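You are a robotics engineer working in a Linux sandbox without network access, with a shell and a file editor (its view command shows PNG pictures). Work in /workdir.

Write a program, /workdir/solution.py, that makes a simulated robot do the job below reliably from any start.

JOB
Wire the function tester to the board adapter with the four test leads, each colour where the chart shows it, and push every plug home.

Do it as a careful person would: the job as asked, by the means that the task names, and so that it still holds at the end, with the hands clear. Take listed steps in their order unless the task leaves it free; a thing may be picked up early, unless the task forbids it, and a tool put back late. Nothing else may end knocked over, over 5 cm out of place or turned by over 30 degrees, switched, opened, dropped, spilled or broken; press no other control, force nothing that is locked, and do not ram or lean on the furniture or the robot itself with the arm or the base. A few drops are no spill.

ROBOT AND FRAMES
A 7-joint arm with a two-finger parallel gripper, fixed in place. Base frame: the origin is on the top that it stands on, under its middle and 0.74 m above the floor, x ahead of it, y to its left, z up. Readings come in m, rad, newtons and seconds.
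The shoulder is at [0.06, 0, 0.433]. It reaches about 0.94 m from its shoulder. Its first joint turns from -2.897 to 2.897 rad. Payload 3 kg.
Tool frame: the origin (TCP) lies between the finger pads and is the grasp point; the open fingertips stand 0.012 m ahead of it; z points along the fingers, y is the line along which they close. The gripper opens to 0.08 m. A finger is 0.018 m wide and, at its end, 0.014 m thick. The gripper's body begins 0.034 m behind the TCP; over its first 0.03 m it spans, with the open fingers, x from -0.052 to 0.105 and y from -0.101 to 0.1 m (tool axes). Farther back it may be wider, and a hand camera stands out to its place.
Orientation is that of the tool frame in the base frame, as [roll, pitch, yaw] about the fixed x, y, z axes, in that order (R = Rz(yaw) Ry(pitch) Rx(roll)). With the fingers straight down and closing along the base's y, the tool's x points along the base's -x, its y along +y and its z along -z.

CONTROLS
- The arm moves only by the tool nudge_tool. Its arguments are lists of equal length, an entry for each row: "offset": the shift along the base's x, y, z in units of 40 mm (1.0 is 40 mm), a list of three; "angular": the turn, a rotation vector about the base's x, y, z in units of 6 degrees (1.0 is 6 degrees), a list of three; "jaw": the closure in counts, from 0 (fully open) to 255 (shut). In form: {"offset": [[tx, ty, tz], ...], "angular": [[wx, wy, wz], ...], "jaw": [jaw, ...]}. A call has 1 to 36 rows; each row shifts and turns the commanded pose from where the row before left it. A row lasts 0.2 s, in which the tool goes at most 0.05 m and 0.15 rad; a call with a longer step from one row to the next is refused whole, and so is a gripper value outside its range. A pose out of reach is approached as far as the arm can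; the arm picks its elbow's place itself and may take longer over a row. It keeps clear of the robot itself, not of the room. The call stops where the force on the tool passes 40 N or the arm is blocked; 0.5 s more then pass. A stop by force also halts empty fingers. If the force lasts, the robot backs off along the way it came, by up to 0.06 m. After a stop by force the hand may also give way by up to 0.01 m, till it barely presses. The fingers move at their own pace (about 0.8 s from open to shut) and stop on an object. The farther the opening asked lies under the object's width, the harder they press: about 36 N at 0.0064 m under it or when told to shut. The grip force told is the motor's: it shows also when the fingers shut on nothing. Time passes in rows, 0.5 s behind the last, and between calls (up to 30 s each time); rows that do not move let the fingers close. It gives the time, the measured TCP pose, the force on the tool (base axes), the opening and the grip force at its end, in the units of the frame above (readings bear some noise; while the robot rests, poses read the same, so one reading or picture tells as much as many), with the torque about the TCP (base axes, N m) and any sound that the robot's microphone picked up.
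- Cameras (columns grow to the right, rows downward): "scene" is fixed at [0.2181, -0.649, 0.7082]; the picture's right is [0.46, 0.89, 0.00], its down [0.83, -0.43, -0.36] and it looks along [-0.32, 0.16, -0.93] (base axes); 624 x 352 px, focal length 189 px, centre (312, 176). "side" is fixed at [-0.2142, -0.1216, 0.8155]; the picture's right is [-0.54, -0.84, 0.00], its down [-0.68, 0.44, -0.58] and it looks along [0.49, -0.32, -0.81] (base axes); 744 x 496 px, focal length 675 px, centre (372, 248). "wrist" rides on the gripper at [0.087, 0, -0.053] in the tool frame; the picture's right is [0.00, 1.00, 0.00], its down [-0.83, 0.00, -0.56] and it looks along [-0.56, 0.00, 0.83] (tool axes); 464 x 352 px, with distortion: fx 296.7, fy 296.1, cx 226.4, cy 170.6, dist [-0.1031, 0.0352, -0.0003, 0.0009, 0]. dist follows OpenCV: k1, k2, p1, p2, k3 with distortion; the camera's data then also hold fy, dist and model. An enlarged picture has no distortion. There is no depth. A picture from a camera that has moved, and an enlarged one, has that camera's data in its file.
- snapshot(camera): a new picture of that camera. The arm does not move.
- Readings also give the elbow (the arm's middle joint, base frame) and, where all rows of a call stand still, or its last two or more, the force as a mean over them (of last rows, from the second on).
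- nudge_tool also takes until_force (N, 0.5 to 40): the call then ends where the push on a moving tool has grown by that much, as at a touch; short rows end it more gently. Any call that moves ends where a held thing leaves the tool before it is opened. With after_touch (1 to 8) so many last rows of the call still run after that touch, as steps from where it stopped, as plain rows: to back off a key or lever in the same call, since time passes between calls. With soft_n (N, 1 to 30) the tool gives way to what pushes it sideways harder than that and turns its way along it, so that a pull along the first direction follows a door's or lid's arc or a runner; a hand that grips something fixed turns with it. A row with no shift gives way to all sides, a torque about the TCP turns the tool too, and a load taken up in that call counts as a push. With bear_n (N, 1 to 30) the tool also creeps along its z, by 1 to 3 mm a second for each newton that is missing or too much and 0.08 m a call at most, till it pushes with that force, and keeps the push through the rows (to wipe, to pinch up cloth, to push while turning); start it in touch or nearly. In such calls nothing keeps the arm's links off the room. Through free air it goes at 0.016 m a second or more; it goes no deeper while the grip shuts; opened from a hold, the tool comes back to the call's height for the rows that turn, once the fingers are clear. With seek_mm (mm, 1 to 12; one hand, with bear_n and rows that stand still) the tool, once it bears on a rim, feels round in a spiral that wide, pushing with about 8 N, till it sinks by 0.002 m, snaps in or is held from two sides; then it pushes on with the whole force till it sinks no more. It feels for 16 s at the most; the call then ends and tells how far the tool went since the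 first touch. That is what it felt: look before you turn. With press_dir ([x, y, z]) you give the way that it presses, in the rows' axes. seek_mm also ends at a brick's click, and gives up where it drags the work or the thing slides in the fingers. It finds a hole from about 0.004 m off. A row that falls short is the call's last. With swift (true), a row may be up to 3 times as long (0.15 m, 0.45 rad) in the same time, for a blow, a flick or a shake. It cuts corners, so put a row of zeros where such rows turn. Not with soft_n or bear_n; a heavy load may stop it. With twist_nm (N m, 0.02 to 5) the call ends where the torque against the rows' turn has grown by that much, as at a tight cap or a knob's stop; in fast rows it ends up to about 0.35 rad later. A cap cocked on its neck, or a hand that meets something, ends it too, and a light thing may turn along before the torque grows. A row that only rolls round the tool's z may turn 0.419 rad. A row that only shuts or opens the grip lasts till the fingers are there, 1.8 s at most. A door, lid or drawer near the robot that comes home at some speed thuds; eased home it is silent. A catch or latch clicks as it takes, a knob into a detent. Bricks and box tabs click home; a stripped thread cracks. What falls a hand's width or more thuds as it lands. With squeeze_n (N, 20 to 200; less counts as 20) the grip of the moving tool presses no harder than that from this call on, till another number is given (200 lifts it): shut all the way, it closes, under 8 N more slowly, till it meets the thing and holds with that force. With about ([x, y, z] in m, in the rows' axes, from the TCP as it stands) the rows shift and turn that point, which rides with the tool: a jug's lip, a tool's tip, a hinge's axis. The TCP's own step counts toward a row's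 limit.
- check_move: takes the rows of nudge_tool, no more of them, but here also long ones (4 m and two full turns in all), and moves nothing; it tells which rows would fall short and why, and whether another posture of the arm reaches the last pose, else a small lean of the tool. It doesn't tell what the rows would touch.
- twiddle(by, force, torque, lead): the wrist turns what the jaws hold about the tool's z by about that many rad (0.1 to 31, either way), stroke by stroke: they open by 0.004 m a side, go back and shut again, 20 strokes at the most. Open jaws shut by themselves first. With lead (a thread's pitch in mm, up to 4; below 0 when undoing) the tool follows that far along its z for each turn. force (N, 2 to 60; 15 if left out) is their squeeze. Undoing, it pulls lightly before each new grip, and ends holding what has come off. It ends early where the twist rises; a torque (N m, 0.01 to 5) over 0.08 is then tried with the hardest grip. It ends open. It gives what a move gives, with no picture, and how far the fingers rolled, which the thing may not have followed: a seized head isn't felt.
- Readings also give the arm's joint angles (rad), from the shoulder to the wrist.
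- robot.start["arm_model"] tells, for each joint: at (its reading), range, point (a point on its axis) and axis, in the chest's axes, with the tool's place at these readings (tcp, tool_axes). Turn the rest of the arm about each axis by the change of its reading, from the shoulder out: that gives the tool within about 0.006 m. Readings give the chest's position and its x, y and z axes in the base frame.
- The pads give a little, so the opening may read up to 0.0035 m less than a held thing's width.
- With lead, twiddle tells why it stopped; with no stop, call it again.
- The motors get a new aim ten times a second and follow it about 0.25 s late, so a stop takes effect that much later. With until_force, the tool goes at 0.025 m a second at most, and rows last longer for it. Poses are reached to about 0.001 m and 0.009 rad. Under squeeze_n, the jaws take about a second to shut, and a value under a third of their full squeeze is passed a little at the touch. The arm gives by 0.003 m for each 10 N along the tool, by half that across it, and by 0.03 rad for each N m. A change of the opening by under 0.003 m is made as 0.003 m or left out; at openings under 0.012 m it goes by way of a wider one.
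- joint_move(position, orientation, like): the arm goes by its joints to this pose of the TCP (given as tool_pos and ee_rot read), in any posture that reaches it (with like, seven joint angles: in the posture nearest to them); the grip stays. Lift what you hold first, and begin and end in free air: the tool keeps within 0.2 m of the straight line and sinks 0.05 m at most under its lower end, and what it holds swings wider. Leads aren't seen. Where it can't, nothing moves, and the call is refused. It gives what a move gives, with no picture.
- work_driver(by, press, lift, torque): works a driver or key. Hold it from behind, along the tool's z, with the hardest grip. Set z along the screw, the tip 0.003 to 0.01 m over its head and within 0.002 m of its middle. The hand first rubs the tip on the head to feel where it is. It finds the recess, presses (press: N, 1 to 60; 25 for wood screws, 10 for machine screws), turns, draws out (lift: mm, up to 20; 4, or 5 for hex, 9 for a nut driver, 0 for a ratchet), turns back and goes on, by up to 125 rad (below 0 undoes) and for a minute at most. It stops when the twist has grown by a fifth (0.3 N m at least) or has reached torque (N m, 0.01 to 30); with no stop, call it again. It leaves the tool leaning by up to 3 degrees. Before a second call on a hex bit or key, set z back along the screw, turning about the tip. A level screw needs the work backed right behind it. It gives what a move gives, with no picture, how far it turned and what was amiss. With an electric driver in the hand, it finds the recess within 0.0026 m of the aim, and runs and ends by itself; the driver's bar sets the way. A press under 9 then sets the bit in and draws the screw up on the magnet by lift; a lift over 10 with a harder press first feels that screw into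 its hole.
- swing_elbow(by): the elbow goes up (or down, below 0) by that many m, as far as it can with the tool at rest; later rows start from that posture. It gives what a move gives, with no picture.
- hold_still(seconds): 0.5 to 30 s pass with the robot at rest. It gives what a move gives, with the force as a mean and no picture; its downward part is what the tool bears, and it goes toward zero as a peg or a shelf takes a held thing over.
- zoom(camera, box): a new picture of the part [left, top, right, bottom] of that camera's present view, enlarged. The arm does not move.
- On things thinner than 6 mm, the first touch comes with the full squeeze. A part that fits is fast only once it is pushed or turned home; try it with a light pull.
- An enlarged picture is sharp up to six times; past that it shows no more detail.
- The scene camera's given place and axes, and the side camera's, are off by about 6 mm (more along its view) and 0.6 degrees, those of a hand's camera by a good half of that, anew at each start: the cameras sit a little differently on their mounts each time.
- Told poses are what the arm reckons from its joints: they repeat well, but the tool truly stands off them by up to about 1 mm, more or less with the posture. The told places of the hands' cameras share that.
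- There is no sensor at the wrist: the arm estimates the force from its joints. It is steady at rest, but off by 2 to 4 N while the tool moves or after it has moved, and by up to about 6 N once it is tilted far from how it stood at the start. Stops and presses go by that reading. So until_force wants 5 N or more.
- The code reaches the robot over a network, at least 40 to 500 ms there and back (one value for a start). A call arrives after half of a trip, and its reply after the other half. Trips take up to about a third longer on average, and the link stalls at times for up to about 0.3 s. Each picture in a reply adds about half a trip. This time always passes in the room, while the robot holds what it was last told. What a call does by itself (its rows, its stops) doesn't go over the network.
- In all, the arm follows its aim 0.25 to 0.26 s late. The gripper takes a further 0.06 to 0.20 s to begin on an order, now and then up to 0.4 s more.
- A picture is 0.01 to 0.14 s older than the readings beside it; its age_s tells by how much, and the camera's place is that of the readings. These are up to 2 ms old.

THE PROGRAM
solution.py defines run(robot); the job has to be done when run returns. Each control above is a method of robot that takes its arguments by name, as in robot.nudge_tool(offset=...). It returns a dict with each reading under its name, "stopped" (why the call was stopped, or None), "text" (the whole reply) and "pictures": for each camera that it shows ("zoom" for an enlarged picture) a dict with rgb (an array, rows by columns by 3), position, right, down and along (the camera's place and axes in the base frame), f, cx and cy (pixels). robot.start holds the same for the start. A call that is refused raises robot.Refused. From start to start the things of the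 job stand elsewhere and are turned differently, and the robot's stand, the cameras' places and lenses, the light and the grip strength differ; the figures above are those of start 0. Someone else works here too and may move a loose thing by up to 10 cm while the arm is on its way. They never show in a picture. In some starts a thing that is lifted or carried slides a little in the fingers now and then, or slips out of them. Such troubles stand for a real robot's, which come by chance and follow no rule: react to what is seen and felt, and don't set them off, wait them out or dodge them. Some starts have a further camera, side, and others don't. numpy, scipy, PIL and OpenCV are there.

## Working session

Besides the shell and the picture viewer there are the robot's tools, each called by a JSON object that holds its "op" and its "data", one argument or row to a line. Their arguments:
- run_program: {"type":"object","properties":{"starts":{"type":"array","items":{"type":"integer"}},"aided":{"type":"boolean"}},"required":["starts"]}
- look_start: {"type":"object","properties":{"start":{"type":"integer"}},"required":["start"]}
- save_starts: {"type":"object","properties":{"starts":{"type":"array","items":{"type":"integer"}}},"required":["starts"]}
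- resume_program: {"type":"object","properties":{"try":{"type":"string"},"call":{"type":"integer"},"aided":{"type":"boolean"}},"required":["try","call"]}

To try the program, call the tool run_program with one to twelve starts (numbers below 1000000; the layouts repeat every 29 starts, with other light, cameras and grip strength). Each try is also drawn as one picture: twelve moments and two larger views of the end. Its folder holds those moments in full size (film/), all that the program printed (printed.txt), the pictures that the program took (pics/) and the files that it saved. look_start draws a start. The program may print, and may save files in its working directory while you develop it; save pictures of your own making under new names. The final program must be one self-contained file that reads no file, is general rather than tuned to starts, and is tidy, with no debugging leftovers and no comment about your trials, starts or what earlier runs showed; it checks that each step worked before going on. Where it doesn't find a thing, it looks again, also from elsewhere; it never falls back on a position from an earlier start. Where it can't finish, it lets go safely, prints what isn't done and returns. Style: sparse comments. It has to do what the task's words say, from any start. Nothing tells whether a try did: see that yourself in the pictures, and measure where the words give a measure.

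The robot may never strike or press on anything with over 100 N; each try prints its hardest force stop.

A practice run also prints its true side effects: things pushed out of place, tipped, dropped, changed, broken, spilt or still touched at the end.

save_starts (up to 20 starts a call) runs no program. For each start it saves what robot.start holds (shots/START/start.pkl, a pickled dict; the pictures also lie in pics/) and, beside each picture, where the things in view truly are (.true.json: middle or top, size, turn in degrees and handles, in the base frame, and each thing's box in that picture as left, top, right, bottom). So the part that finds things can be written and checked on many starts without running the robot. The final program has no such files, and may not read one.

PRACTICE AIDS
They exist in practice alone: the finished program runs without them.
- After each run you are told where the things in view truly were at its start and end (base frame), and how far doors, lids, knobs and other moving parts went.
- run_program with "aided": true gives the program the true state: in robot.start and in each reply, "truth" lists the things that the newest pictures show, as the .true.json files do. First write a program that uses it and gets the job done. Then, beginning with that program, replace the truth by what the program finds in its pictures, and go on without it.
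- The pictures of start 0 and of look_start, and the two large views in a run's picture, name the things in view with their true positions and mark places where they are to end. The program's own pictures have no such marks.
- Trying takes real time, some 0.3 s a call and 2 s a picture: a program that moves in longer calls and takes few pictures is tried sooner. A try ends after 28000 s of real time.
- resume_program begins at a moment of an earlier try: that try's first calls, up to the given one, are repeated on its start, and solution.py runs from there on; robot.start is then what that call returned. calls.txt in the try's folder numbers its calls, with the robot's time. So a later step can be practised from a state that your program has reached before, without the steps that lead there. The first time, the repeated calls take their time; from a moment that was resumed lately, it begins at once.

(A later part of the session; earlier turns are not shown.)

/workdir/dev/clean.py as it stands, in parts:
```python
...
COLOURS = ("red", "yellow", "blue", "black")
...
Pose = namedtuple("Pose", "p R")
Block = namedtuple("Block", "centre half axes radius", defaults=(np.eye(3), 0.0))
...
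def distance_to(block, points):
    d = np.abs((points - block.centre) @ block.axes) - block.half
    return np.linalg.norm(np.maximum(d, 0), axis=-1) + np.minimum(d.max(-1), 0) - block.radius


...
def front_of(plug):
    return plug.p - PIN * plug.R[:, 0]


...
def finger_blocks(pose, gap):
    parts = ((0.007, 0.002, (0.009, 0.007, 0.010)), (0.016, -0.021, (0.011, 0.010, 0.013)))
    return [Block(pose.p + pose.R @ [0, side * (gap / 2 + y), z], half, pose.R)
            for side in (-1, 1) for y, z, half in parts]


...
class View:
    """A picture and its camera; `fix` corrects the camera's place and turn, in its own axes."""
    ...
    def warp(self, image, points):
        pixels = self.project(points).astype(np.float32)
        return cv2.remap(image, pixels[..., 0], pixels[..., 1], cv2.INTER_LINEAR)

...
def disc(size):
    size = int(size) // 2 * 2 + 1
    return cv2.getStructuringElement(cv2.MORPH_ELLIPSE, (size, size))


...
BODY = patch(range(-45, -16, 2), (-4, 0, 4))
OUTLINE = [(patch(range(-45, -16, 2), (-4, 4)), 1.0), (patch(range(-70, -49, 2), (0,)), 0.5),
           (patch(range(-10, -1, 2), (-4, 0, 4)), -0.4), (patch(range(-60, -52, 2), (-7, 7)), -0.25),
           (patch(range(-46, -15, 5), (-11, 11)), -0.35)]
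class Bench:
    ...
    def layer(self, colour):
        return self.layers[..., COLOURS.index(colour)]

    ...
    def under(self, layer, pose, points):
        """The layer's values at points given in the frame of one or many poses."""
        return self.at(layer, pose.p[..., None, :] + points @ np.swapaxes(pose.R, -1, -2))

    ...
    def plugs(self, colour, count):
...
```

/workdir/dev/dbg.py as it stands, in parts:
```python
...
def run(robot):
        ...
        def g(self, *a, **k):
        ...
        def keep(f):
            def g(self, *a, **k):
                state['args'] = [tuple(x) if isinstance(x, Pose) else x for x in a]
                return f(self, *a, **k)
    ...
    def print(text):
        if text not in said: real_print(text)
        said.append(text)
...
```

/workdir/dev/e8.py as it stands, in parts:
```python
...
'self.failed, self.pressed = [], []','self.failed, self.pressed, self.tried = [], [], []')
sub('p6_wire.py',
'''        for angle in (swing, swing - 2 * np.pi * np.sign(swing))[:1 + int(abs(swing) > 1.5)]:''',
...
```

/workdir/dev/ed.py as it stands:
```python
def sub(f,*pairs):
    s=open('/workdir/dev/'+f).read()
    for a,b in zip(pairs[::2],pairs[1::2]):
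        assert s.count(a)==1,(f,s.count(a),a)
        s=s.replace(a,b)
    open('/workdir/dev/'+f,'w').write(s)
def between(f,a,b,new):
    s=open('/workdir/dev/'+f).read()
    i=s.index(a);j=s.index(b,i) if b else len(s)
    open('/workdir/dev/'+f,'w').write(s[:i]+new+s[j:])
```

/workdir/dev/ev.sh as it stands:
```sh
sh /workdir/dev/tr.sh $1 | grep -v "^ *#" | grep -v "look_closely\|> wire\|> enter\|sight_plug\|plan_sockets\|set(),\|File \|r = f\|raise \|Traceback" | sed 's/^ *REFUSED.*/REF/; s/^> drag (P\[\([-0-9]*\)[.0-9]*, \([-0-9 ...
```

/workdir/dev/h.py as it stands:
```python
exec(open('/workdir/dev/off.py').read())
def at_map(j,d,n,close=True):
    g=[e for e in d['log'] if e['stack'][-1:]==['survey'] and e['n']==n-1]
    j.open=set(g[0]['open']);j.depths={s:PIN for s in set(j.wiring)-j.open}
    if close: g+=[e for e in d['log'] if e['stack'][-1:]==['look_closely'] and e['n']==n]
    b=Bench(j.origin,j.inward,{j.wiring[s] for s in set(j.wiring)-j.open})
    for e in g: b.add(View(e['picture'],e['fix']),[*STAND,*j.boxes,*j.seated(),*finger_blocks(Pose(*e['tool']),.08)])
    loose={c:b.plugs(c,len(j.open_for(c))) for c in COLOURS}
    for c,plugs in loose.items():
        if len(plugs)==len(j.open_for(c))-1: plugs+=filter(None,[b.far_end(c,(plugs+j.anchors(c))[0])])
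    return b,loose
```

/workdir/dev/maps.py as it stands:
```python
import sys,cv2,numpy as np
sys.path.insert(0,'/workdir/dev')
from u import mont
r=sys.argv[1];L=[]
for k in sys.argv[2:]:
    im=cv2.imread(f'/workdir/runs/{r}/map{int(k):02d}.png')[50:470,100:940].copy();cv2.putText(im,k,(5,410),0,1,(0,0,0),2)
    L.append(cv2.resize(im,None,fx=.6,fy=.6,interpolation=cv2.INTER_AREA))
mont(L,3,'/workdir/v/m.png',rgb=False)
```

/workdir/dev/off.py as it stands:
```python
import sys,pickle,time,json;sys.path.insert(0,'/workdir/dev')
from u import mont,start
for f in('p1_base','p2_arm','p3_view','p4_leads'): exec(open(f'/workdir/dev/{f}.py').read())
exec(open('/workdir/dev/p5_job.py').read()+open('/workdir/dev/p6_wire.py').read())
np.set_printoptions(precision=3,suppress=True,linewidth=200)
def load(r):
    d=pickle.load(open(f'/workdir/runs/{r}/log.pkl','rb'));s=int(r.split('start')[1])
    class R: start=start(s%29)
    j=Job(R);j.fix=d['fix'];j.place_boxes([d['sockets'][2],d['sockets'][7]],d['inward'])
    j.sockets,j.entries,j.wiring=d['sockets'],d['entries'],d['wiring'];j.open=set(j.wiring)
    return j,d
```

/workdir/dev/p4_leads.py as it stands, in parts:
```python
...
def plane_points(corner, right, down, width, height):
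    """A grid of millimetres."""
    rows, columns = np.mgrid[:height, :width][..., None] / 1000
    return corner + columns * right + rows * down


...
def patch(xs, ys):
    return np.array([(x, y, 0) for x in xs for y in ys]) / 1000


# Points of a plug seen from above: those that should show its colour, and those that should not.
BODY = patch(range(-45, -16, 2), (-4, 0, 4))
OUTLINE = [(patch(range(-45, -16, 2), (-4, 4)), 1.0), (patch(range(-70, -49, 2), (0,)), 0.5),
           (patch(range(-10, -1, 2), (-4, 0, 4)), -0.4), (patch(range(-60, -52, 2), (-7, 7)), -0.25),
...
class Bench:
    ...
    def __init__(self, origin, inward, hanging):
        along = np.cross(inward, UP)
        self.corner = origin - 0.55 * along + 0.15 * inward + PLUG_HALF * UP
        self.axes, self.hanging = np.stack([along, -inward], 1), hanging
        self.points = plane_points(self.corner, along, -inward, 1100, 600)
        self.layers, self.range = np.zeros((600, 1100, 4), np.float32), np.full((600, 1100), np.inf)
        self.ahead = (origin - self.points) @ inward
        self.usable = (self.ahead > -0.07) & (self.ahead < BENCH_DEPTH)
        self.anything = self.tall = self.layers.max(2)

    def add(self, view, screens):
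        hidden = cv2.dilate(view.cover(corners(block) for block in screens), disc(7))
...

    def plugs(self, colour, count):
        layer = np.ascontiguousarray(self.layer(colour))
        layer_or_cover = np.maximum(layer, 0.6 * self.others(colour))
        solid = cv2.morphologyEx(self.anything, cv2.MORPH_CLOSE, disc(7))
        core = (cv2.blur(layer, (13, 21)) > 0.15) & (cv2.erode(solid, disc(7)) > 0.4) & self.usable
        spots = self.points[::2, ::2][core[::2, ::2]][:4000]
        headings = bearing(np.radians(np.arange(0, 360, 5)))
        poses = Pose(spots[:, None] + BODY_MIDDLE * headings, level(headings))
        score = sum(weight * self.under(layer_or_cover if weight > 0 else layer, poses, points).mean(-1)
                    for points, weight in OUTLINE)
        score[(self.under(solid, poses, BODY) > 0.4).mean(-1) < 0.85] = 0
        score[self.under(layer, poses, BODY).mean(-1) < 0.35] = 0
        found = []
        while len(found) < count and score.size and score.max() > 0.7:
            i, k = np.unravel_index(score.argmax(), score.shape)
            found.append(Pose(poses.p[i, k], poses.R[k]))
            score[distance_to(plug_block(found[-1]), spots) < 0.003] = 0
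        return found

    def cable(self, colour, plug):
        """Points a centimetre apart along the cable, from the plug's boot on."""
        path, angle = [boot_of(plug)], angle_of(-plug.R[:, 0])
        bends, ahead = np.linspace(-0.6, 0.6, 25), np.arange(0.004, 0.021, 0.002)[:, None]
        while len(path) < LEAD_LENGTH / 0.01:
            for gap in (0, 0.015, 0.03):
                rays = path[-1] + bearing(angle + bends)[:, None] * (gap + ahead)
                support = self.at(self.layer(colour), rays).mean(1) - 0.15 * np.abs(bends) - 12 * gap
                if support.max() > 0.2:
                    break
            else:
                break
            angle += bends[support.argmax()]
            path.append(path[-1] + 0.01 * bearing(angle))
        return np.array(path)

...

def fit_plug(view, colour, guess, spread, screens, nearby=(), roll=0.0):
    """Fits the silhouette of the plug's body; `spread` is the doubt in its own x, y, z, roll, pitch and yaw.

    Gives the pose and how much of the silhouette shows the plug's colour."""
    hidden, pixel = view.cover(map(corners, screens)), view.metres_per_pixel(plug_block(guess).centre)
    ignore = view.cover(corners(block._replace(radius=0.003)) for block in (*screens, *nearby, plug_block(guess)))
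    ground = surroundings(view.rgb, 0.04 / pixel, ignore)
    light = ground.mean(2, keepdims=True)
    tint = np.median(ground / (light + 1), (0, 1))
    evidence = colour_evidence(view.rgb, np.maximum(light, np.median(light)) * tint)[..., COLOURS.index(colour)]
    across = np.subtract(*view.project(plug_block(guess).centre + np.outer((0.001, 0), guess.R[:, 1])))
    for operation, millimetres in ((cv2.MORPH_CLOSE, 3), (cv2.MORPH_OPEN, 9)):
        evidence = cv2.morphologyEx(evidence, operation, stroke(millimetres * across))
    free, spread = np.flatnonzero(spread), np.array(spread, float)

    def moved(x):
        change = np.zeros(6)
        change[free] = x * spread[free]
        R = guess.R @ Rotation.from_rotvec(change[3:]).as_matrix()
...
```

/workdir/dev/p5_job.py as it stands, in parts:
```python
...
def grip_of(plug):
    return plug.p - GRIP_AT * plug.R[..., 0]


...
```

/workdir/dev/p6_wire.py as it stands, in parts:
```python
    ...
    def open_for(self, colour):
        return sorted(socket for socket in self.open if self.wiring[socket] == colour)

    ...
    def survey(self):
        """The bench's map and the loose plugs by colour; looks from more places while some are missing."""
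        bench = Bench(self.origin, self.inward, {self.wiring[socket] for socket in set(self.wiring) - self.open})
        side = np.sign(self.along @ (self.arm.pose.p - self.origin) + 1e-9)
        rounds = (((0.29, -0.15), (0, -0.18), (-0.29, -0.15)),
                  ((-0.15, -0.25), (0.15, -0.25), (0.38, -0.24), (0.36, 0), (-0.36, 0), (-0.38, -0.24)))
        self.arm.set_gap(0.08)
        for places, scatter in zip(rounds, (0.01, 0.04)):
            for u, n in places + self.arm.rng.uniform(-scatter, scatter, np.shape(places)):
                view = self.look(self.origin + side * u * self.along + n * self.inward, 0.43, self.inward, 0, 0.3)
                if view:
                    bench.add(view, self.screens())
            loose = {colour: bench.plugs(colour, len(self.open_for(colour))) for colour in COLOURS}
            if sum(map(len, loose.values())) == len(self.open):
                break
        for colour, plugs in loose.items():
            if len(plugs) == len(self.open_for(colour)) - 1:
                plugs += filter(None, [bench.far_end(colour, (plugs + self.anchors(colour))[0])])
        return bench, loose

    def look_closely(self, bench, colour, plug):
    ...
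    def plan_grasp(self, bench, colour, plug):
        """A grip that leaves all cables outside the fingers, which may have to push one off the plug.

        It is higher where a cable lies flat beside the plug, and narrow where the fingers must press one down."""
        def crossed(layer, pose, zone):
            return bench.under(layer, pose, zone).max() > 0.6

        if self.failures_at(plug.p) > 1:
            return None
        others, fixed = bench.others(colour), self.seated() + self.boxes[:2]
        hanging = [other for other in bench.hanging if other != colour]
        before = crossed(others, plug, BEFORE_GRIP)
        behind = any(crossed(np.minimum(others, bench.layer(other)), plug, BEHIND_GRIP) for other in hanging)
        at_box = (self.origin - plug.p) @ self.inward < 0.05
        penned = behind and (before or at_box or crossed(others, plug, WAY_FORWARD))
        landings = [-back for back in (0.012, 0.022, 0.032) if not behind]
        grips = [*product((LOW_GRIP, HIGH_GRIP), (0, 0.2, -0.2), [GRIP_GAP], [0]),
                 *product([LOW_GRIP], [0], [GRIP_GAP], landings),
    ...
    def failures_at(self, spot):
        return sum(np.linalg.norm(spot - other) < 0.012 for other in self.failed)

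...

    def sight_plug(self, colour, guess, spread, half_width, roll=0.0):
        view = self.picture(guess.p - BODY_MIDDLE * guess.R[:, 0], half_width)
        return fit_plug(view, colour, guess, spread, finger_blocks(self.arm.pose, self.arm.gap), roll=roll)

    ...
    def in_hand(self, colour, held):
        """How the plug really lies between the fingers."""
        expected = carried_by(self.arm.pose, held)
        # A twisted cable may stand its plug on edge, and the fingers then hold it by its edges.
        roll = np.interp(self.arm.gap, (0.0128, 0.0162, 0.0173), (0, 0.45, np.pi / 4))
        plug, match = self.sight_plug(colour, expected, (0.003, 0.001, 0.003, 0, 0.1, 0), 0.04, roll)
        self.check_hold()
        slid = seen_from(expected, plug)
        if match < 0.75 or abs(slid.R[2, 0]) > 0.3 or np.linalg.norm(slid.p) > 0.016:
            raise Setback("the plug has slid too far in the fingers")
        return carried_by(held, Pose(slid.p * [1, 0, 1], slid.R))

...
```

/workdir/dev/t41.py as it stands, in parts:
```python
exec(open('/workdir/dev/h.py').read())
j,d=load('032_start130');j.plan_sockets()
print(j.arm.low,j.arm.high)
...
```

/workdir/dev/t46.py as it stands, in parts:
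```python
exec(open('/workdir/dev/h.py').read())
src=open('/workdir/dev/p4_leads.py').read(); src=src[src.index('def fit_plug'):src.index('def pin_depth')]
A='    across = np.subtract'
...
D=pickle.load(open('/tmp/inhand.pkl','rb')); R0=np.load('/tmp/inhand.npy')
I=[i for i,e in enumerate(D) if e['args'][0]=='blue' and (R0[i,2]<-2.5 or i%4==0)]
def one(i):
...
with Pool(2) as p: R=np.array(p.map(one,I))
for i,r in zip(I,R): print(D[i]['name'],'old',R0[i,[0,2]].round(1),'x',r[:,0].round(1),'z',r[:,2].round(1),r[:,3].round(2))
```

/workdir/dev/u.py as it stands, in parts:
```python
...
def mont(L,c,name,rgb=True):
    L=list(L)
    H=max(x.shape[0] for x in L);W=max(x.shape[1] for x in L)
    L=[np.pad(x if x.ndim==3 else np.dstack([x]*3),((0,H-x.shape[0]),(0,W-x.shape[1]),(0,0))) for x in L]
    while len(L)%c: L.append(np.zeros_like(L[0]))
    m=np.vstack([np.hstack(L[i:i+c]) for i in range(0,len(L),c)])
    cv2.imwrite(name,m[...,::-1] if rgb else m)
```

```bash
cd /workdir/dev && python - <<'P'
s=open('t46.py').read()
i=s.index("V={");j=s.index("F={}")
s=s[:i]+'''V={k:f'    evidence=np.maximum(evidence,{m}*cv2.erode(evidence,disc({k})))\\n' for k,m in ((5,5),(7,5),(9,6))}\n'''+s[j:]
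s=s.replace("(R0[i,2]<-2.5 or i%4==0)","1").replace("for i,r in zip(I,R): print","q=[0,2,10,50,90,98,100]\nfor k in range(3): print(np.percentile(R[:,k,0],q).round(1),np.percentile(R[:,k,2],q).round(1),R[:,k,5].min())\nfor i,r in zip(I,R):\n  if abs(r[:,2]).max()>1.5 or abs(r[:,3]).max()>.06: print")
open('t46.py','w').write(s)
P
time OMP_NUM_THREADS=1 python t46.py
```

```text
[-9.1 -1.2 -0.6  0.3  1.4  1.9  3.2] [-2.9 -2.2 -1.1 -0.2  0.7  1.2  8. ] 0.8941733259487977
[-11.5  -1.2  -0.3   0.3   1.2   2.6   3.2] [-2.9 -2.4 -1.3 -0.3  0.5  1.1  7.9] 0.8829090119702757
[-10.   -1.1  -0.3   0.4   1.8   2.8   3.1] [-2.9 -2.9 -1.6 -0.4  0.5  1.1  7.6] 0.8893110048194476
29_start108:31 old [ 0.5 -1.9] x [-0.1  0.1 -0.3] z [-0.9 -0.9 -1.6] [-0.02 -0.01 -0.03]
29_start108:74 old [ 0.1 -1.7] x [0.1 0.8 0.7] z [-1.5 -1.8 -1.7] [-0.04 -0.04 -0.04]
29_start109:75 old [ 1.3 -8.4] x [1.2 0.6 0.3] z [ 0.2  0.  -0.5] [-0.06 -0.06 -0.08]
29_start119:60 old [ 0.4 -8.4] x [ 0.2  0.3 -0.5] z [-2.4 -2.7 -2.9] [-0.14 -0.14 -0.15]
29_start119:101 old [ 1.4 -6.7] x [1.4 1.  2.7] z [-2.  -2.2 -2.8] [-0.13 -0.14 -0.13]
32_start127:140 old [ 0.6 -2.1] x [0.9 1.  0.7] z [-2.1 -2.2 -2.4] [-0.23 -0.22 -0.23]
32_start129:51 old [ 1.7 -1.6] x [1.8 1.3 1.6] z [-1.4 -1.3 -1.7] [-0.12 -0.12 -0.12]
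33_start138:73 old [ 2.  -1.1] x [0.9 0.6 1.3] z [-0.9 -0.7 -1.1] [-0.2 -0.2 -0.2]
33_start139:46 old [-0.5 -7.5] x [0.7 0.3 2.6] z [-1.5 -1.9 -2.6] [-0.08 -0.1  -0.09]
33_start139:56 old [-1.1 -3. ] x [-1.4 -1.1 -1.1] z [-2.9 -2.9 -2.9] [-0.18 -0.18 -0.18]
33_start139:107 old [-0.3 -6.6] x [ 0.4  0.2 -0.2] z [-2.1 -2.4 -2.6] [-0.1  -0.11 -0.11]
33_start139:119 old [-0.4 -6.6] x [ 0.1 -0.4 -0.7] z [-1.  -1.6 -1.8] [-0.06 -0.08 -0.08]
33_start148:65 old [-7.5  7.7] x [ -9.1 -11.5 -10. ] z [8.  7.9 7.6] [0.28 0.23 0.25]
real	0m19.459s
user	0m32.713s
sys	0m1.258s
```

```bash
cd /workdir/dev && python - <<'P'
from ed import *
sub('p4_leads.py','def fit_plug(view, colour, guess, spread, screens, nearby=(), roll=0.0):','def fit_plug(view, colour, guess, spread, screens, nearby=(), roll=0.0, grazing=False):',
'''    across = np.subtract(''','''    if grazing and colour == "blue":  # the sheen leaves only a trace of this colour
        evidence = np.maximum(evidence, 5 * cv2.erode(evidence, disc(5)))
    across = np.subtract(''')
sub('p6_wire.py','''    def sight_plug(self, colour, guess, spread, half_width, roll=0.0):''','''    def sight_plug(self, colour, guess, spread, half_width, **manner):''',
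'''finger_blocks(self.arm.pose, self.arm.gap), roll=roll)''','''finger_blocks(self.arm.pose, self.arm.gap), **manner)''',
'''(0.003, 0.001, 0.003, 0, 0.1, 0), 0.04, roll)''','''(0.003, 0.001, 0.003, 0, 0.1, 0), 0.04, roll=roll, grazing=True)''')
P
cat > t48.py <<'P'
exec(open('/workdir/dev/h.py').read())
L=[]
for a in sys.argv[1:]:
    run,k=a.split(':'); d=pickle.load(open(f'../runs/{run}/log.pkl','rb')); k=int(k)
    for i in (k-2,k-1,k):
        e=d['log'][i]; im=e['picture']['rgb']
        if i==k-2:
            v=View(e['picture'],e['fix']); g=Pose(*d['log'][k-1]['args'][1]); im=v.warp(v.rgb,plane_points(g.p+.05*g.R[:,0]+.09*g.R[:,1],-g.R[:,1]*.4,-g.R[:,0]*.4,464,352))
        L.append(cv2.resize(im,(348,264)))
mont(L,6 if len(L)>6 else 3,'/workdir/v/a.png')
P
python t48.py 033_start139:40 032_start127:59 033_start148:65 032_start127:121 032_start127:132 033_start139:140; grep -n "sight_plug(.*0.04" p6_wire.py | awk '{print length($0)}'
```

```text
124
```

View /workdir/v/a.png

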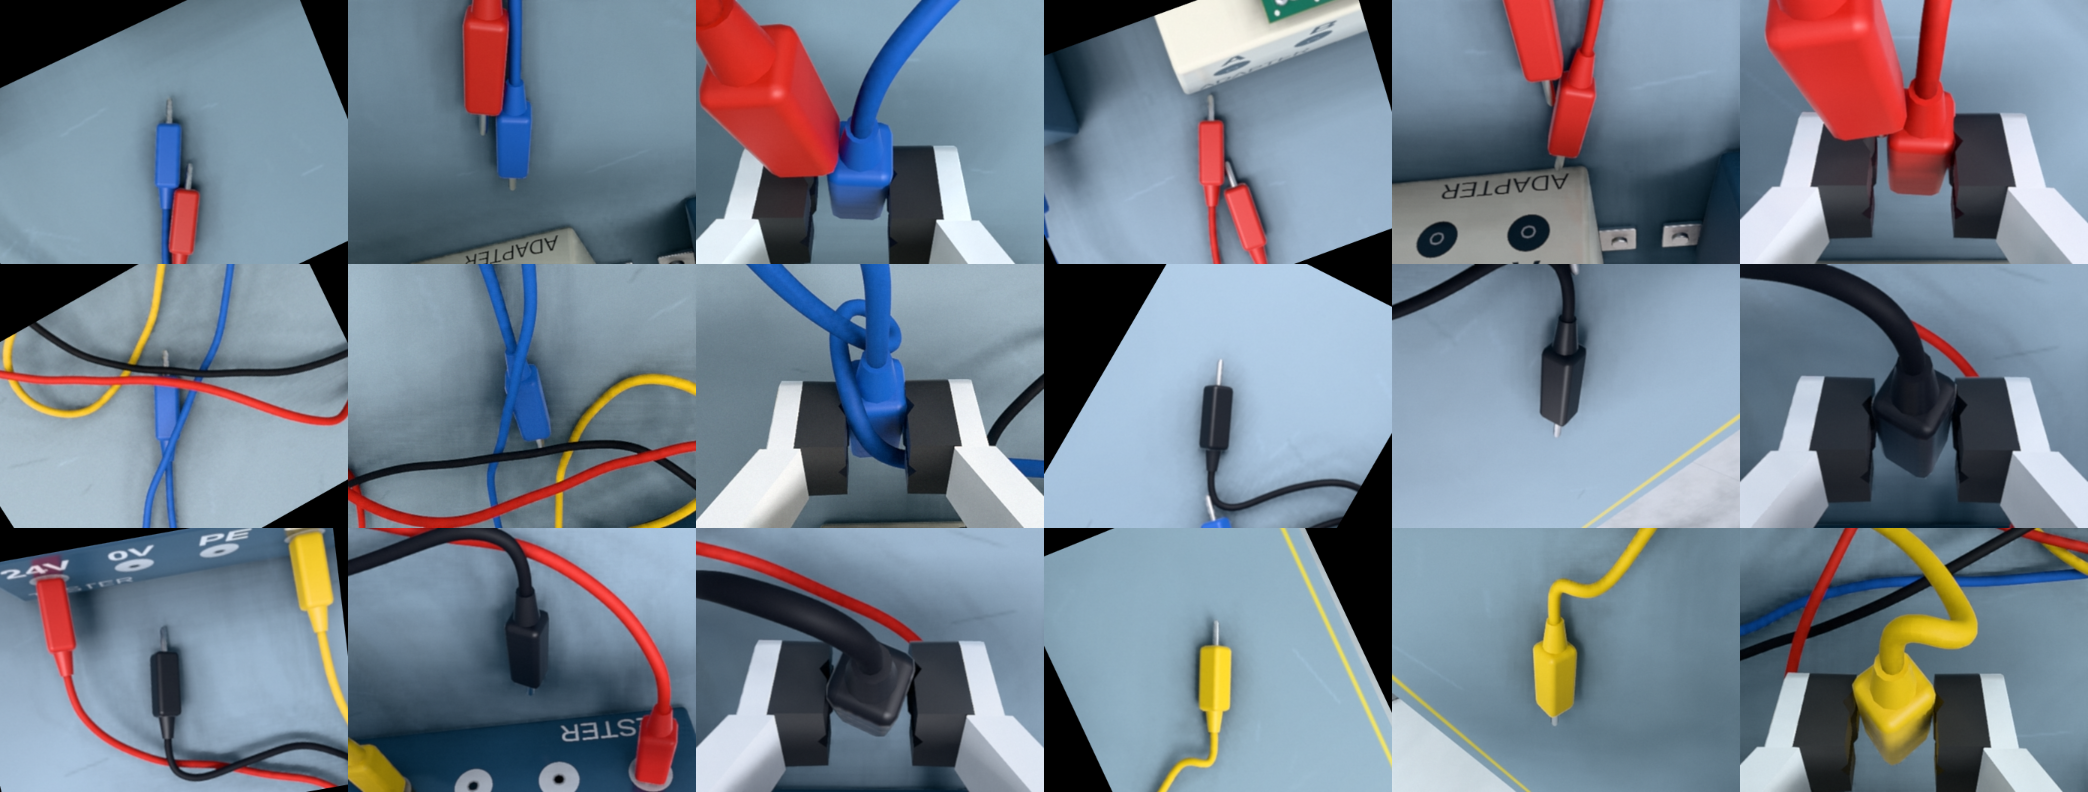

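```bash
cd /workdir/dev && python - <<'P'
from ed import *
sub('p4_leads.py','''        self.anything = self.tall = self.layers.max(2)
''','''        self.anything = self.tall = self.layers.max(2)
        self.pins = np.empty((0, 3))
''')
sub('p6_wire.py','''        return bench, loose
''','''        bench.pins = np.reshape([(plug.p, front_of(plug)) for plugs in loose.values() for plug in plugs], (-1, 3))
        return bench, loose
''',
'''        if self.failures_at(plug.p) > 1:
            return None
''','''        fingers = Block(grip_of(plug), (0.013, 0.026, 0.01), plug.R)
        if self.failures_at(plug.p) > 1 or (distance_to(fingers, bench.pins) < 0).any():
            return None
''',
'''        plug, match = self.sight_plug(colour, expected, (0.003, 0.001, 0.003, 0, 0.1, 0), 0.04, roll=roll, grazing=True)
''','''        spread = (0.003, 0.001, 0.003, 0, 0.1, 0)
        plug, match = self.sight_plug(colour, expected, spread, 0.04, roll=roll, grazing=True)
''')
sub('h.py','''    return b,loose''','''    b.pins=np.reshape([(p.p,front_of(p)) for ps in loose.values() for p in ps],(-1,3))
    return b,loose''')
sub('dbg.py','''state['args'] = [tuple(x) if isinstance(x, Pose) else x for x in a]''','''state['args'] = [tuple(x) if isinstance(x, Pose) else x for x in a] + [k.get('roll', 0)]''')
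P
for r in 033_start148 033_start139 033_start159; do sh ev.sh $r | sed 's/depths.*//' | paste -sd'|'; echo; done; python maps.py 033_start148 1 3 5 6 7 8 9 10 11 12 13 14 15 16 17
```

```text
| 1 con6 294,-440 0 | 2 con8 244,-335 0 | 3 con4 226,-278 0 | 4 con1 176,-299 0 h20.3 0.024,0,0.04,0 | 5 con5 468,-522 0 h20.3 0.024,0,0.04,0 | 6 con0 441,-465 0 h20.3 0.024,-0.032,-0.03,0 | 7 con3 297,-445 0 h22.6 0.018,0,0,5.5 | 8 drag 214,-442 by -0.185,0.077 0 | 9 con9 216,-321 -0.2 h20.3 0.024,0,-0.03,0 ! the pin did not find the socket | 10 drag 76,-353 by -0.046,0.019 0 | 11 UNPLUG1 152,-461 | 12 UNPLUG8 259,-603 | 13 UNPLUG3 75,-219 | 14 UNPLUG0 149,-482 | 15 REF+ con9 95,-281 0 | 16 con3 163,-339 0 | 17 con0 136,-488 0 | 18 con8 380,-615 0 | 19 con1 92,-407 0 

| 1 drag 181,-443 by 0.0,0.1 0 CLEARING x | 2 drag 302,-331 by -0.03,0.0 0 CLEARING x | 3 drag 291,-324 by 0.069,0.029 0 CLEARING x | 4 drag 339,-310 by 0.029,-0.069 0 CLEARING x | 5 con3 136,-206 0 | 6 con9 102,-357 0 ! the pin did not find the socket | 7 con9 91,-371 0 SHORT would fall short: row 3 (row 3: the arm would meet the robot's body; short by 0.005 ! the hand was stopped on its way | 8 drag 175,-186 by 0.092,-0.038 0 CLEARING x | 9 con9 103,-376 -0.2 | 10 drag 148,-243 by 0.099,-0.099 0 | 11 con5 250,-184 0 | 12 con4 138,-584 0 | 13 con0 145,-390 0 | 14 drag 206,-620 by -0.0,-0.05 0 | 15 con1 109,-681 0 | 16 UNPLUG5 314,-235 | 17 drag 132,-421 by 0.092,0.038 0 | 18 con9 168,-277 0 SHORT would fall short: row 2 (row 2: the arm would meet the robot's body; short by 0.005 ! the hand was stopped on its way | 19 con9 119,-277 0 h20.3 0.024,0,-0.03,0 ! the pin did not find the socket | 20 con9 107,-275 0 | 21 con8 129,-745 0 | 22 con6 368,-597 0 | 23 con5 349,-200 0 

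| 1 drag 218,-120 by 0.129,-0.054 0 CLEARING x | 2 drag 139,-197 by 0.1,0.0 0 CLEARING x | 3 drag 224,-228 by -0.029,-0.069 0 CLEARING x | 4 con9 130,-458 0 | 5 con4 180,-573 0 | 6 con1 87,-640 0 | 7 con6 103,-305 0 | 8 con0 175,-351 0 h20.3 0.024,0,0.04,0 | 9 con8 138,-737 0 | 10 con3 284,-94 0 | 11 drag 276,-411 by 0.038,-0.092 0 | 12 drag 275,-428 by 0.099,-0.099 0 ! the cable was not drawn all the way | 13 drag 288,-437 by 0.071,0.071 0 ! the cable was not drawn all the way | 14 drag 294,-420 by 0.071,0.071 0 ! the cable was not drawn all the way | 15 drag 310,-428 by 0.038,-0.092 0 | 16 con5 264,-404 0 
```

View /workdir/v/m.png

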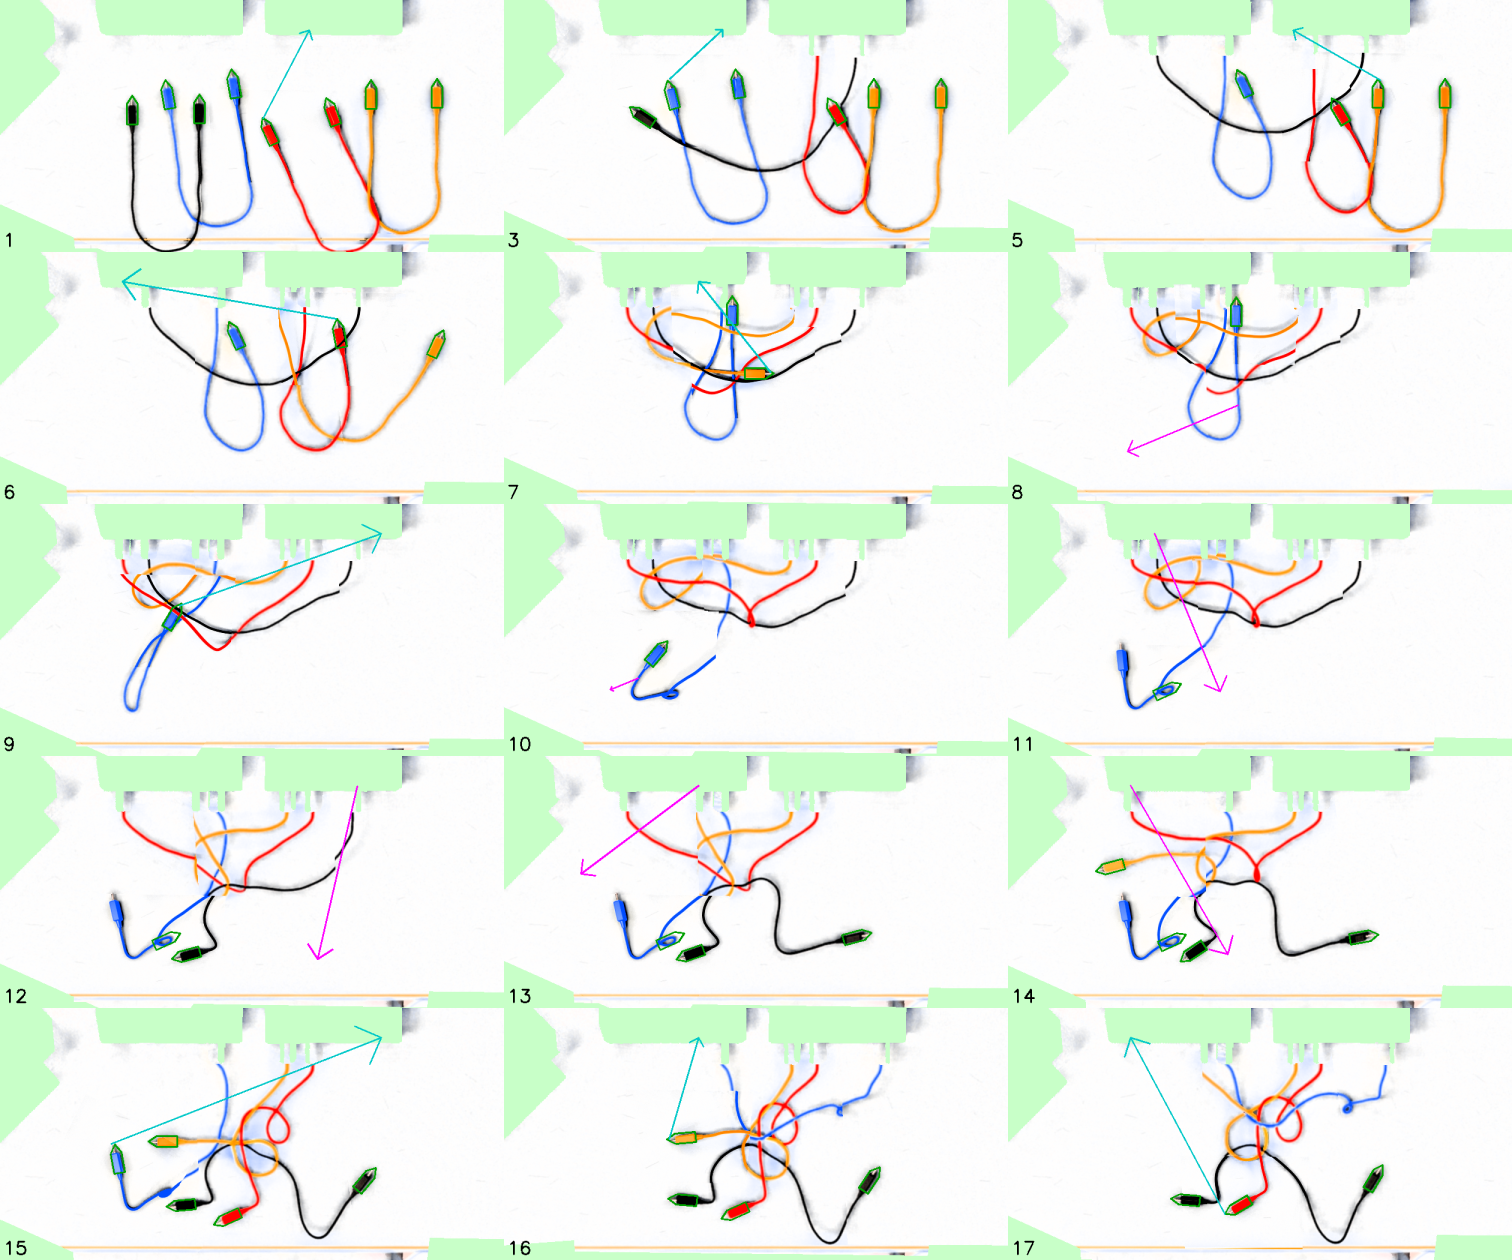

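```bash
cd /workdir/dev && export OMP_NUM_THREADS=1 && cat > t49.py <<'P'
exec(open('/workdir/dev/h.py').read())
j,d=load(sys.argv[1]); c=sys.argv[2]; L=[]
un=lambda p:np.round([(p-j.origin)@j.along,(p-j.origin)@j.inward],3).tolist()
for n in map(int,sys.argv[3:]):
  for close in (False,True):
    b,loose=at_map(j,d,n,close); layer=np.ascontiguousarray(b.layer(c))
    for p in b.plugs(c,3):
        print(n,close,un(p.p),[round(float(b.under(layer,p,pts).mean()),2) for pts,w in OUTLINE],round(sum(w*b.under(layer,p,pts).mean() for pts,w in OUTLINE),2),round(b.under(layer,p,BODY).mean(),2))
    L.append(cv2.resize((255*(1-b.layers@np.array([[0,1,1],[0,.2,1],[1,.7,0],[1,1,1]]))).clip(0,255).astype(np.uint8)[300:520,230:480],None,fx=2,fy=2))
mont(L,4,'/workdir/v/a.png')
P
python t49.py 033_start148 blue 11 13
```

```text
11 False [-0.132, -0.249] [0.72, 0.68, 0.0, 0.0, 0.12] 1.01 0.64
11 False [-0.231, -0.181] [0.62, 0.72, 0.01, 0.01, 0.02] 0.96 0.56
11 True [-0.233, -0.177] [0.83, 0.91, 0.01, 0.01, 0.01] 1.28 0.78
11 True [-0.132, -0.249] [0.72, 0.7, 0.0, 0.0, 0.14] 1.03 0.58
13 False [-0.12, -0.245] [0.72, 0.71, 0.0, 0.0, 0.14] 1.03 0.67
13 False [-0.231, -0.175] [0.64, 0.7, 0.0, 0.0, 0.01] 0.99 0.57
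13 True [-0.236, -0.176] [0.81, 0.94, 0.0, 0.0, 0.01] 1.28 0.75
13 True [-0.122, -0.247] [0.72, 0.87, 0.0, 0.0, 0.09] 1.12 0.57
```

View /workdir/v/a.png

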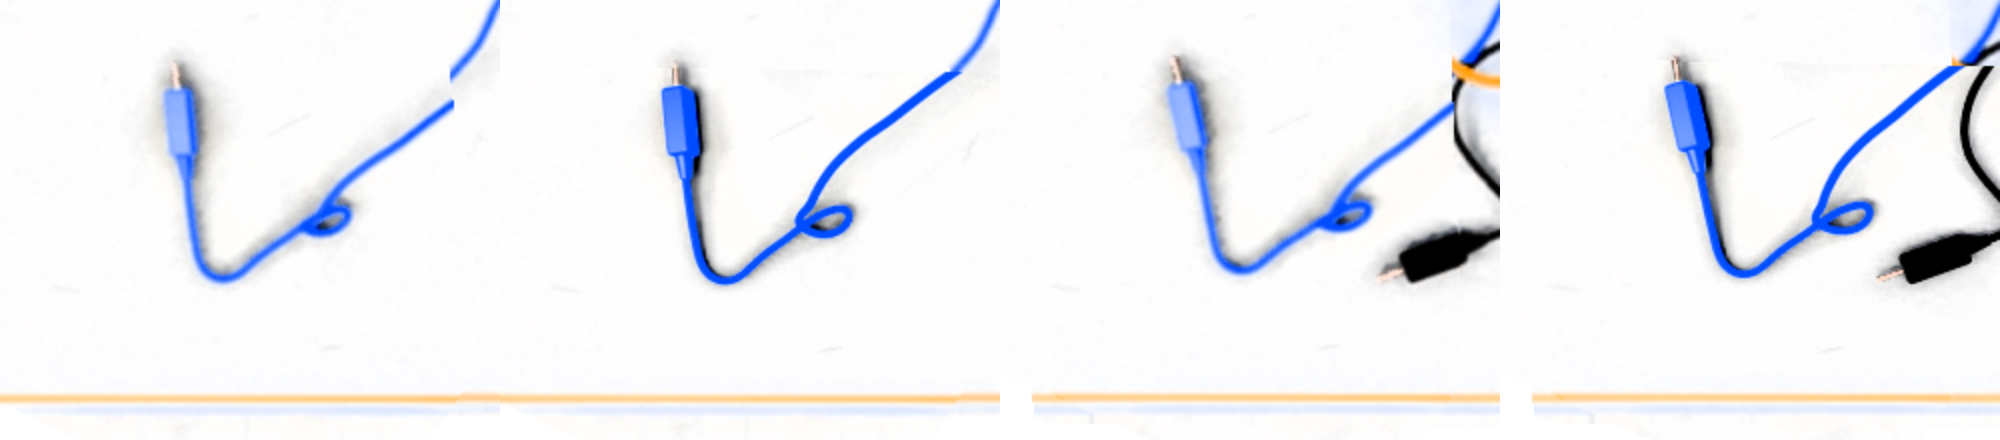

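```bash
cd /workdir/dev && export OMP_NUM_THREADS=1 && cat > t50.py <<'P'
exec(open('/workdir/dev/h.py').read())
import glob
cv2.setNumThreads(1)
def one(run):
    T=open(f'../runs/{run}/trace.txt').read(); out=[]; tot=0; j=None
    for blk in T.split('MAP ')[1:]:
        n=int(blk.split()[0]); a,b=blk.count('> look_closely'),blk.count('< look_closely'); tot+=a
        if a>b or 'missing' in blk.split('\n')[0]:
            if j is None: j,d=load(run)
            un=lambda p:np.round([(p-j.origin)@j.along*1e3,(p-j.origin)@j.inward*1e3]).astype(int).tolist()
            b0,l0=at_map(j,d,n,False); b1,l1=at_map(j,d,n,True); s=f'{run[1:]} map{n} {blk.split(chr(10))[0][len(str(n)):]}'
            for c in COLOURS:
                k=len(j.open_for(c)); p0,p1=b0.plugs(c,k),b1.plugs(c,k)
                if len(p0)<k or len(p1)<k or any(min(np.linalg.norm(p.p-q.p) for q in p1)>.03 for p in p0): s+=f' {c} {k}: {[un(p.p) for p in p0]} -> {[un(p.p) for p in p1]}'
            out.append(s)
    return tot,out
from multiprocessing import Pool
R=[r[8:] for r in sorted(glob.glob('../runs/029_*')+glob.glob('../runs/033_*')+glob.glob('../runs/032_*'))]
with Pool(2) as p: res=p.map(one,R)
print(sum(r[0] for r in res)); print('\n'.join(l for r in res for l in r[1]))
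P
python t50.py
```

```text
605
29_start108 map6   blue 1: [[5, -174]] -> [[67, -84]]
29_start99 map11   black 2: [[-134, -37], [-91, -83]] -> [[-132, -39], [-104, -164]]
32_start130 map35   yellow 2: [[-258, -117], [102, -34]] -> [[-258, -119], [26, -128]]
33_start148 map10   blue 1: [[-148, -178]] -> [[-113, -265]]
33_start148 map11   blue 1: [[-132, -249]] -> [[-233, -177]]
33_start148 map12   blue 1: [[-120, -245]] -> [[-236, -176]]
33_start148 map13   blue 1: [[-120, -245]] -> [[-236, -176]]
33_start148 map14   blue 1: [[-124, -247]] -> [[-229, -179]]
```

```bash
cd /workdir/dev && export OMP_NUM_THREADS=1 && cat > t51.py <<'P'
exec(open('/workdir/dev/h.py').read())
cv2.setNumThreads(1)
src=open('/workdir/dev/p4_leads.py').read(); src=src[src.index('    def plugs'):src.index('    def cable')]
import textwrap; src=textwrap.dedent(src).replace('found.append(Pose(poses.p[i, k], poses.R[k]))','found.append(Pose(poses.p[i, k], poses.R[k])); S.append(float(score.max()))').replace('found = []','found = []; S=[]').replace('return found','return found,S').replace('> 0.7:','> 0.4:')
O2=[(patch(range(-45, -16, 2), (-4, 0, 4)), 1.0)]+OUTLINE[1:]
V={'old':src,
 'sat':src.replace('np.ascontiguousarray(self.layer(colour))','np.minimum(1,self.layer(colour)*(1 if colour=="black" else 1.5))'),
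 'satmid':src.replace('np.ascontiguousarray(self.layer(colour))','np.minimum(1,self.layer(colour)*(1 if colour=="black" else 1.5))').replace('in OUTLINE','in O2'),
 'satopen':src.replace('np.ascontiguousarray(self.layer(colour))','np.minimum(1,self.layer(colour)*(1 if colour=="black" else 1.5))').replace('    score[(self','    score=score+.5*self.under(cv2.erode(layer_or_cover,disc(7)),poses,patch(range(-42,-19,2),(0,))).mean(-1)-.25\n    score[(self')}
F={}
for k,s in V.items(): exec(s); F[k]=plugs
def one(a):
    run,ns=a; j,d=load(run); out=[]
    un=lambda p:np.round([(p-j.origin)@j.along*1e3,(p-j.origin)@j.inward*1e3]).astype(int).tolist()
    for n in ns:
      for close in (0,1):
        try: b,_=at_map(j,d,n,close)
        except IndexError: continue
        for c in COLOURS:
            k=len(j.open_for(c))
            if not k: continue
            r=[f(b,c,k+1) for f in F.values()]; m=[(S+[.4]*3)[k-1]-(S+[.4]*3)[k] for P,S in r]
            out.append((f'{run[1:]} m{n}{"c"*close} {c}{k}',m,[[un(p.p) for p in P[:k]] for P,S in r]))
    return out
from multiprocessing import Pool
J=[('033_start148',range(6,20)),('032_start130',range(19,44,2)),('029_start99',range(6,18)),('029_start108',range(4,12)),('032_start127',range(8,23,2)),('033_start139',range(6,23,3))]
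with Pool(2) as p: res=sum(p.map(one,J,1),[])
M=np.array([r[1] for r in res]); print(len(M),[np.percentile(M[:,i],[0,2,5,10,50]).round(2) for i in range(len(F))])
for n,m,P in res:
    if min(m)<.12: print(n,np.round(m,2),P[0],*[p if np.abs(np.sort(p,0)-np.sort(P[0],0)).max()>25 else '=' for p in P[1:]])
P
time python t51.py
```

```text
308 [array([0.01, 0.02, 0.05, 0.12, 0.4 ]), array([0.01, 0.03, 0.07, 0.16, 0.4 ]), array([0.  , 0.02, 0.05, 0.18, 0.39]), array([0.02, 0.08, 0.17, 0.35, 0.76])]
33_start148 m10 blue1 [0.02 0.19 0.28 0.58] [[-148, -178]] = = =
33_start148 m10c blue1 [0.02 0.16 0.22 0.53] [[-113, -265]] [[-146, -178]] [[-146, -178]] [[-146, -178]]
33_start148 m11 blue1 [0.05 0.09 0.02 0.28] [[-132, -249]] [[-233, -179]] [[-233, -179]] [[-233, -179]]
33_start148 m12 blue1 [0.05 0.04 0.02 0.13] [[-120, -245]] [[-231, -175]] = [[-231, -175]]
33_start148 m13 blue1 [0.04 0.06 0.03 0.2 ] [[-120, -245]] [[-231, -175]] [[-231, -175]] [[-231, -175]]
33_start148 m14 blue1 [0.11 0.02 0.06 0.17] [[-124, -247]] = [[-229, -179]] [[-231, -175]]
33_start148 m15 blue1 [0.07 0.12 0.01 0.1 ] [[-229, -177]] = = =
33_start148 m15c blue1 [0.02 0.15 0.07 0.09] [[-234, -176]] = = =
33_start148 m16 yellow1 [0.12 0.25 0.25 0.54] [[-149, -169]] = = =
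32_start130 m27 blue1 [0.1  0.31 0.33 0.69] [[-108, -278]] = = =
32_start130 m27c blue1 [0.1  0.31 0.33 0.69] [[-108, -278]] = = =
32_start130 m35 yellow2 [0.06 0.05 0.01 0.11] [[-258, -117], [102, -34]] = = [[-258, -117], [-121, -125]]
32_start130 m35c yellow2 [0.26 0.08 0.02 0.07] [[-258, -119], [26, -128]] = [[-261, -115], [-121, -125]] [[-261, -115], [-121, -125]]
29_start99 m7 black2 [0.02 0.02 0.03 0.02] [[-136, -42], [-62, -120]] = [[-136, -42], [-89, -82]] =
29_start99 m7c black2 [0.1  0.1  0.09 0.3 ] [[-132, -39], [-109, -161]] = = =
29_start99 m8 black2 [0.03 0.03 0.05 0.13] [[-132, -39], [-34, -168]] = = [[-132, -39], [-104, -162]]
29_start99 m8c black2 [0.02 0.02 0.01 0.13] [[-132, -39], [-89, -82]] = [[-134, -37], [-32, -170]] [[-134, -37], [-107, -159]]
29_start99 m9 black2 [0.03 0.03 0.06 0.18] [[-138, -40], [-101, -167]] = = =
29_start99 m9c black2 [0.03 0.03 0.03 0.14] [[-134, -37], [-106, -164]] = = =
29_start99 m10 black2 [0.01 0.01 0.03 0.2 ] [[-138, -40], [-102, -162]] = = =
29_start99 m10c black2 [0.04 0.04 0.   0.04] [[-134, -37], [-83, -88]] = [[-134, -37], [-46, -142]] [[-134, -37], [-106, -164]]
29_start99 m11 black2 [0.02 0.02 0.03 0.18] [[-134, -37], [-91, -83]] = [[-134, -37], [-102, -162]] [[-134, -37], [-102, -162]]
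29_start99 m11c black2 [0.07 0.07 0.06 0.24] [[-132, -39], [-104, -164]] = = =
29_start108 m5 blue1 [0.25 0.14 0.03 0.21] [[11, -158]] = = =
29_start108 m5c yellow1 [0.01 0.32 0.34 0.75] [[48, -120]] [[216, -136]] [[216, -136]] [[216, -136]]
29_start108 m5c blue1 [0.07 0.04 0.04 0.02] [[65, -84]] = = =
29_start108 m6 blue1 [0.16 0.03 0.22 0.2 ] [[5, -174]] [[54, -125]] [[52, -127]] =
29_start108 m6c blue1 [0.12 0.14 0.12 0.08] [[67, -84]] = [[34, -168]] =
29_start108 m7 blue1 [0.11 0.04 0.02 0.02] [[60, -88]] = = [[62, -138]]
29_start108 m7c blue1 [0.04 0.1  0.1  0.08] [[57, -85]] = = =
29_start108 m8 blue1 [0.11 0.18 0.23 0.42] [[60, -88]] = = =
32_start127 m10 red2 [0.12 0.07 0.09 0.25] [[29, 1], [57, -104]] [[32, 1], [45, -41]] [[32, 3], [43, -43]] [[32, 1], [45, -41]]
32_start127 m10c red2 [0.12 0.07 0.09 0.25] [[29, 1], [57, -104]] [[32, 1], [45, -41]] [[32, 3], [43, -43]] [[32, 1], [45, -41]]
32_start127 m22 blue1 [0.09 0.27 0.28 0.49] [[-105, -166]] = = =
32_start127 m22c blue1 [0.01 0.2  0.18 0.4 ] [[-105, -163]] = = =
33_start139 m9 red2 [0.06 0.13 0.19 0.26] [[-86, -190], [5, -93]] = = =
real	4m21.562s
user	7m38.625s
sys	0m13.581s
```

```bash
cd /workdir/dev && export OMP_NUM_THREADS=1 && python - <<'P'
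from ed import *
sub('p4_leads.py','''        layer = np.ascontiguousarray(self.layer(colour))
''','''        layer = np.minimum(1, self.layer(colour) * (1 if colour == "black" else 1.5))  # glare weakens a colour
''',
'''        score[(self.under(solid''','''        score += 0.5 * self.under(cv2.erode(layer_or_cover, disc(7)), poses, SPINE).mean(-1)
        score[(self.under(solid''',
'''score.max() > 0.7:''','''score.max() > 0.85:''',
'''BODY = patch(range(-45, -16, 2), (-4, 0, 4))
''','''BODY, SPINE = patch(range(-45, -16, 2), (-4, 0, 4)), patch(range(-42, -19, 2), (0,))
''')
P
cat > t52.py <<'P'
exec(open('/workdir/dev/h.py').read())
L=[]
for a in sys.argv[1:]:
    run,n,cl=a.split(':'); j,d=load(run); b,loose=at_map(j,d,int(n),int(cl))
    im=(255*(1-b.layers@np.array([[0,1,1],[0,.2,1],[1,.7,0],[1,1,1]]))).clip(0,255).astype(np.uint8)
    for c in COLOURS:
        for pl in loose[c]:
            cv2.polylines(im,[np.round((pl.p+np.array([[0,0,0],[-.014,.009,0],[-.048,.009,0],[-.048,-.009,0],[-.014,-.009,0]])@pl.R.T-b.corner)@b.axes*1000).astype(np.int32)],True,(0,160,0),1)
    im=im[130:450,270:830].copy(); cv2.putText(im,a[4:],(5,310),0,.6,(0,0,0),1); L.append(im)
mont(L,3,'/workdir/v/a.png')
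P
python t52.py 029_start108:5:1 029_start108:6:0 029_start108:6:1 029_start108:7:0 029_start108:7:1 032_start130:35:1 032_start127:10:1 029_start99:7:0 029_start99:8:1
```

```text
(no output)
```

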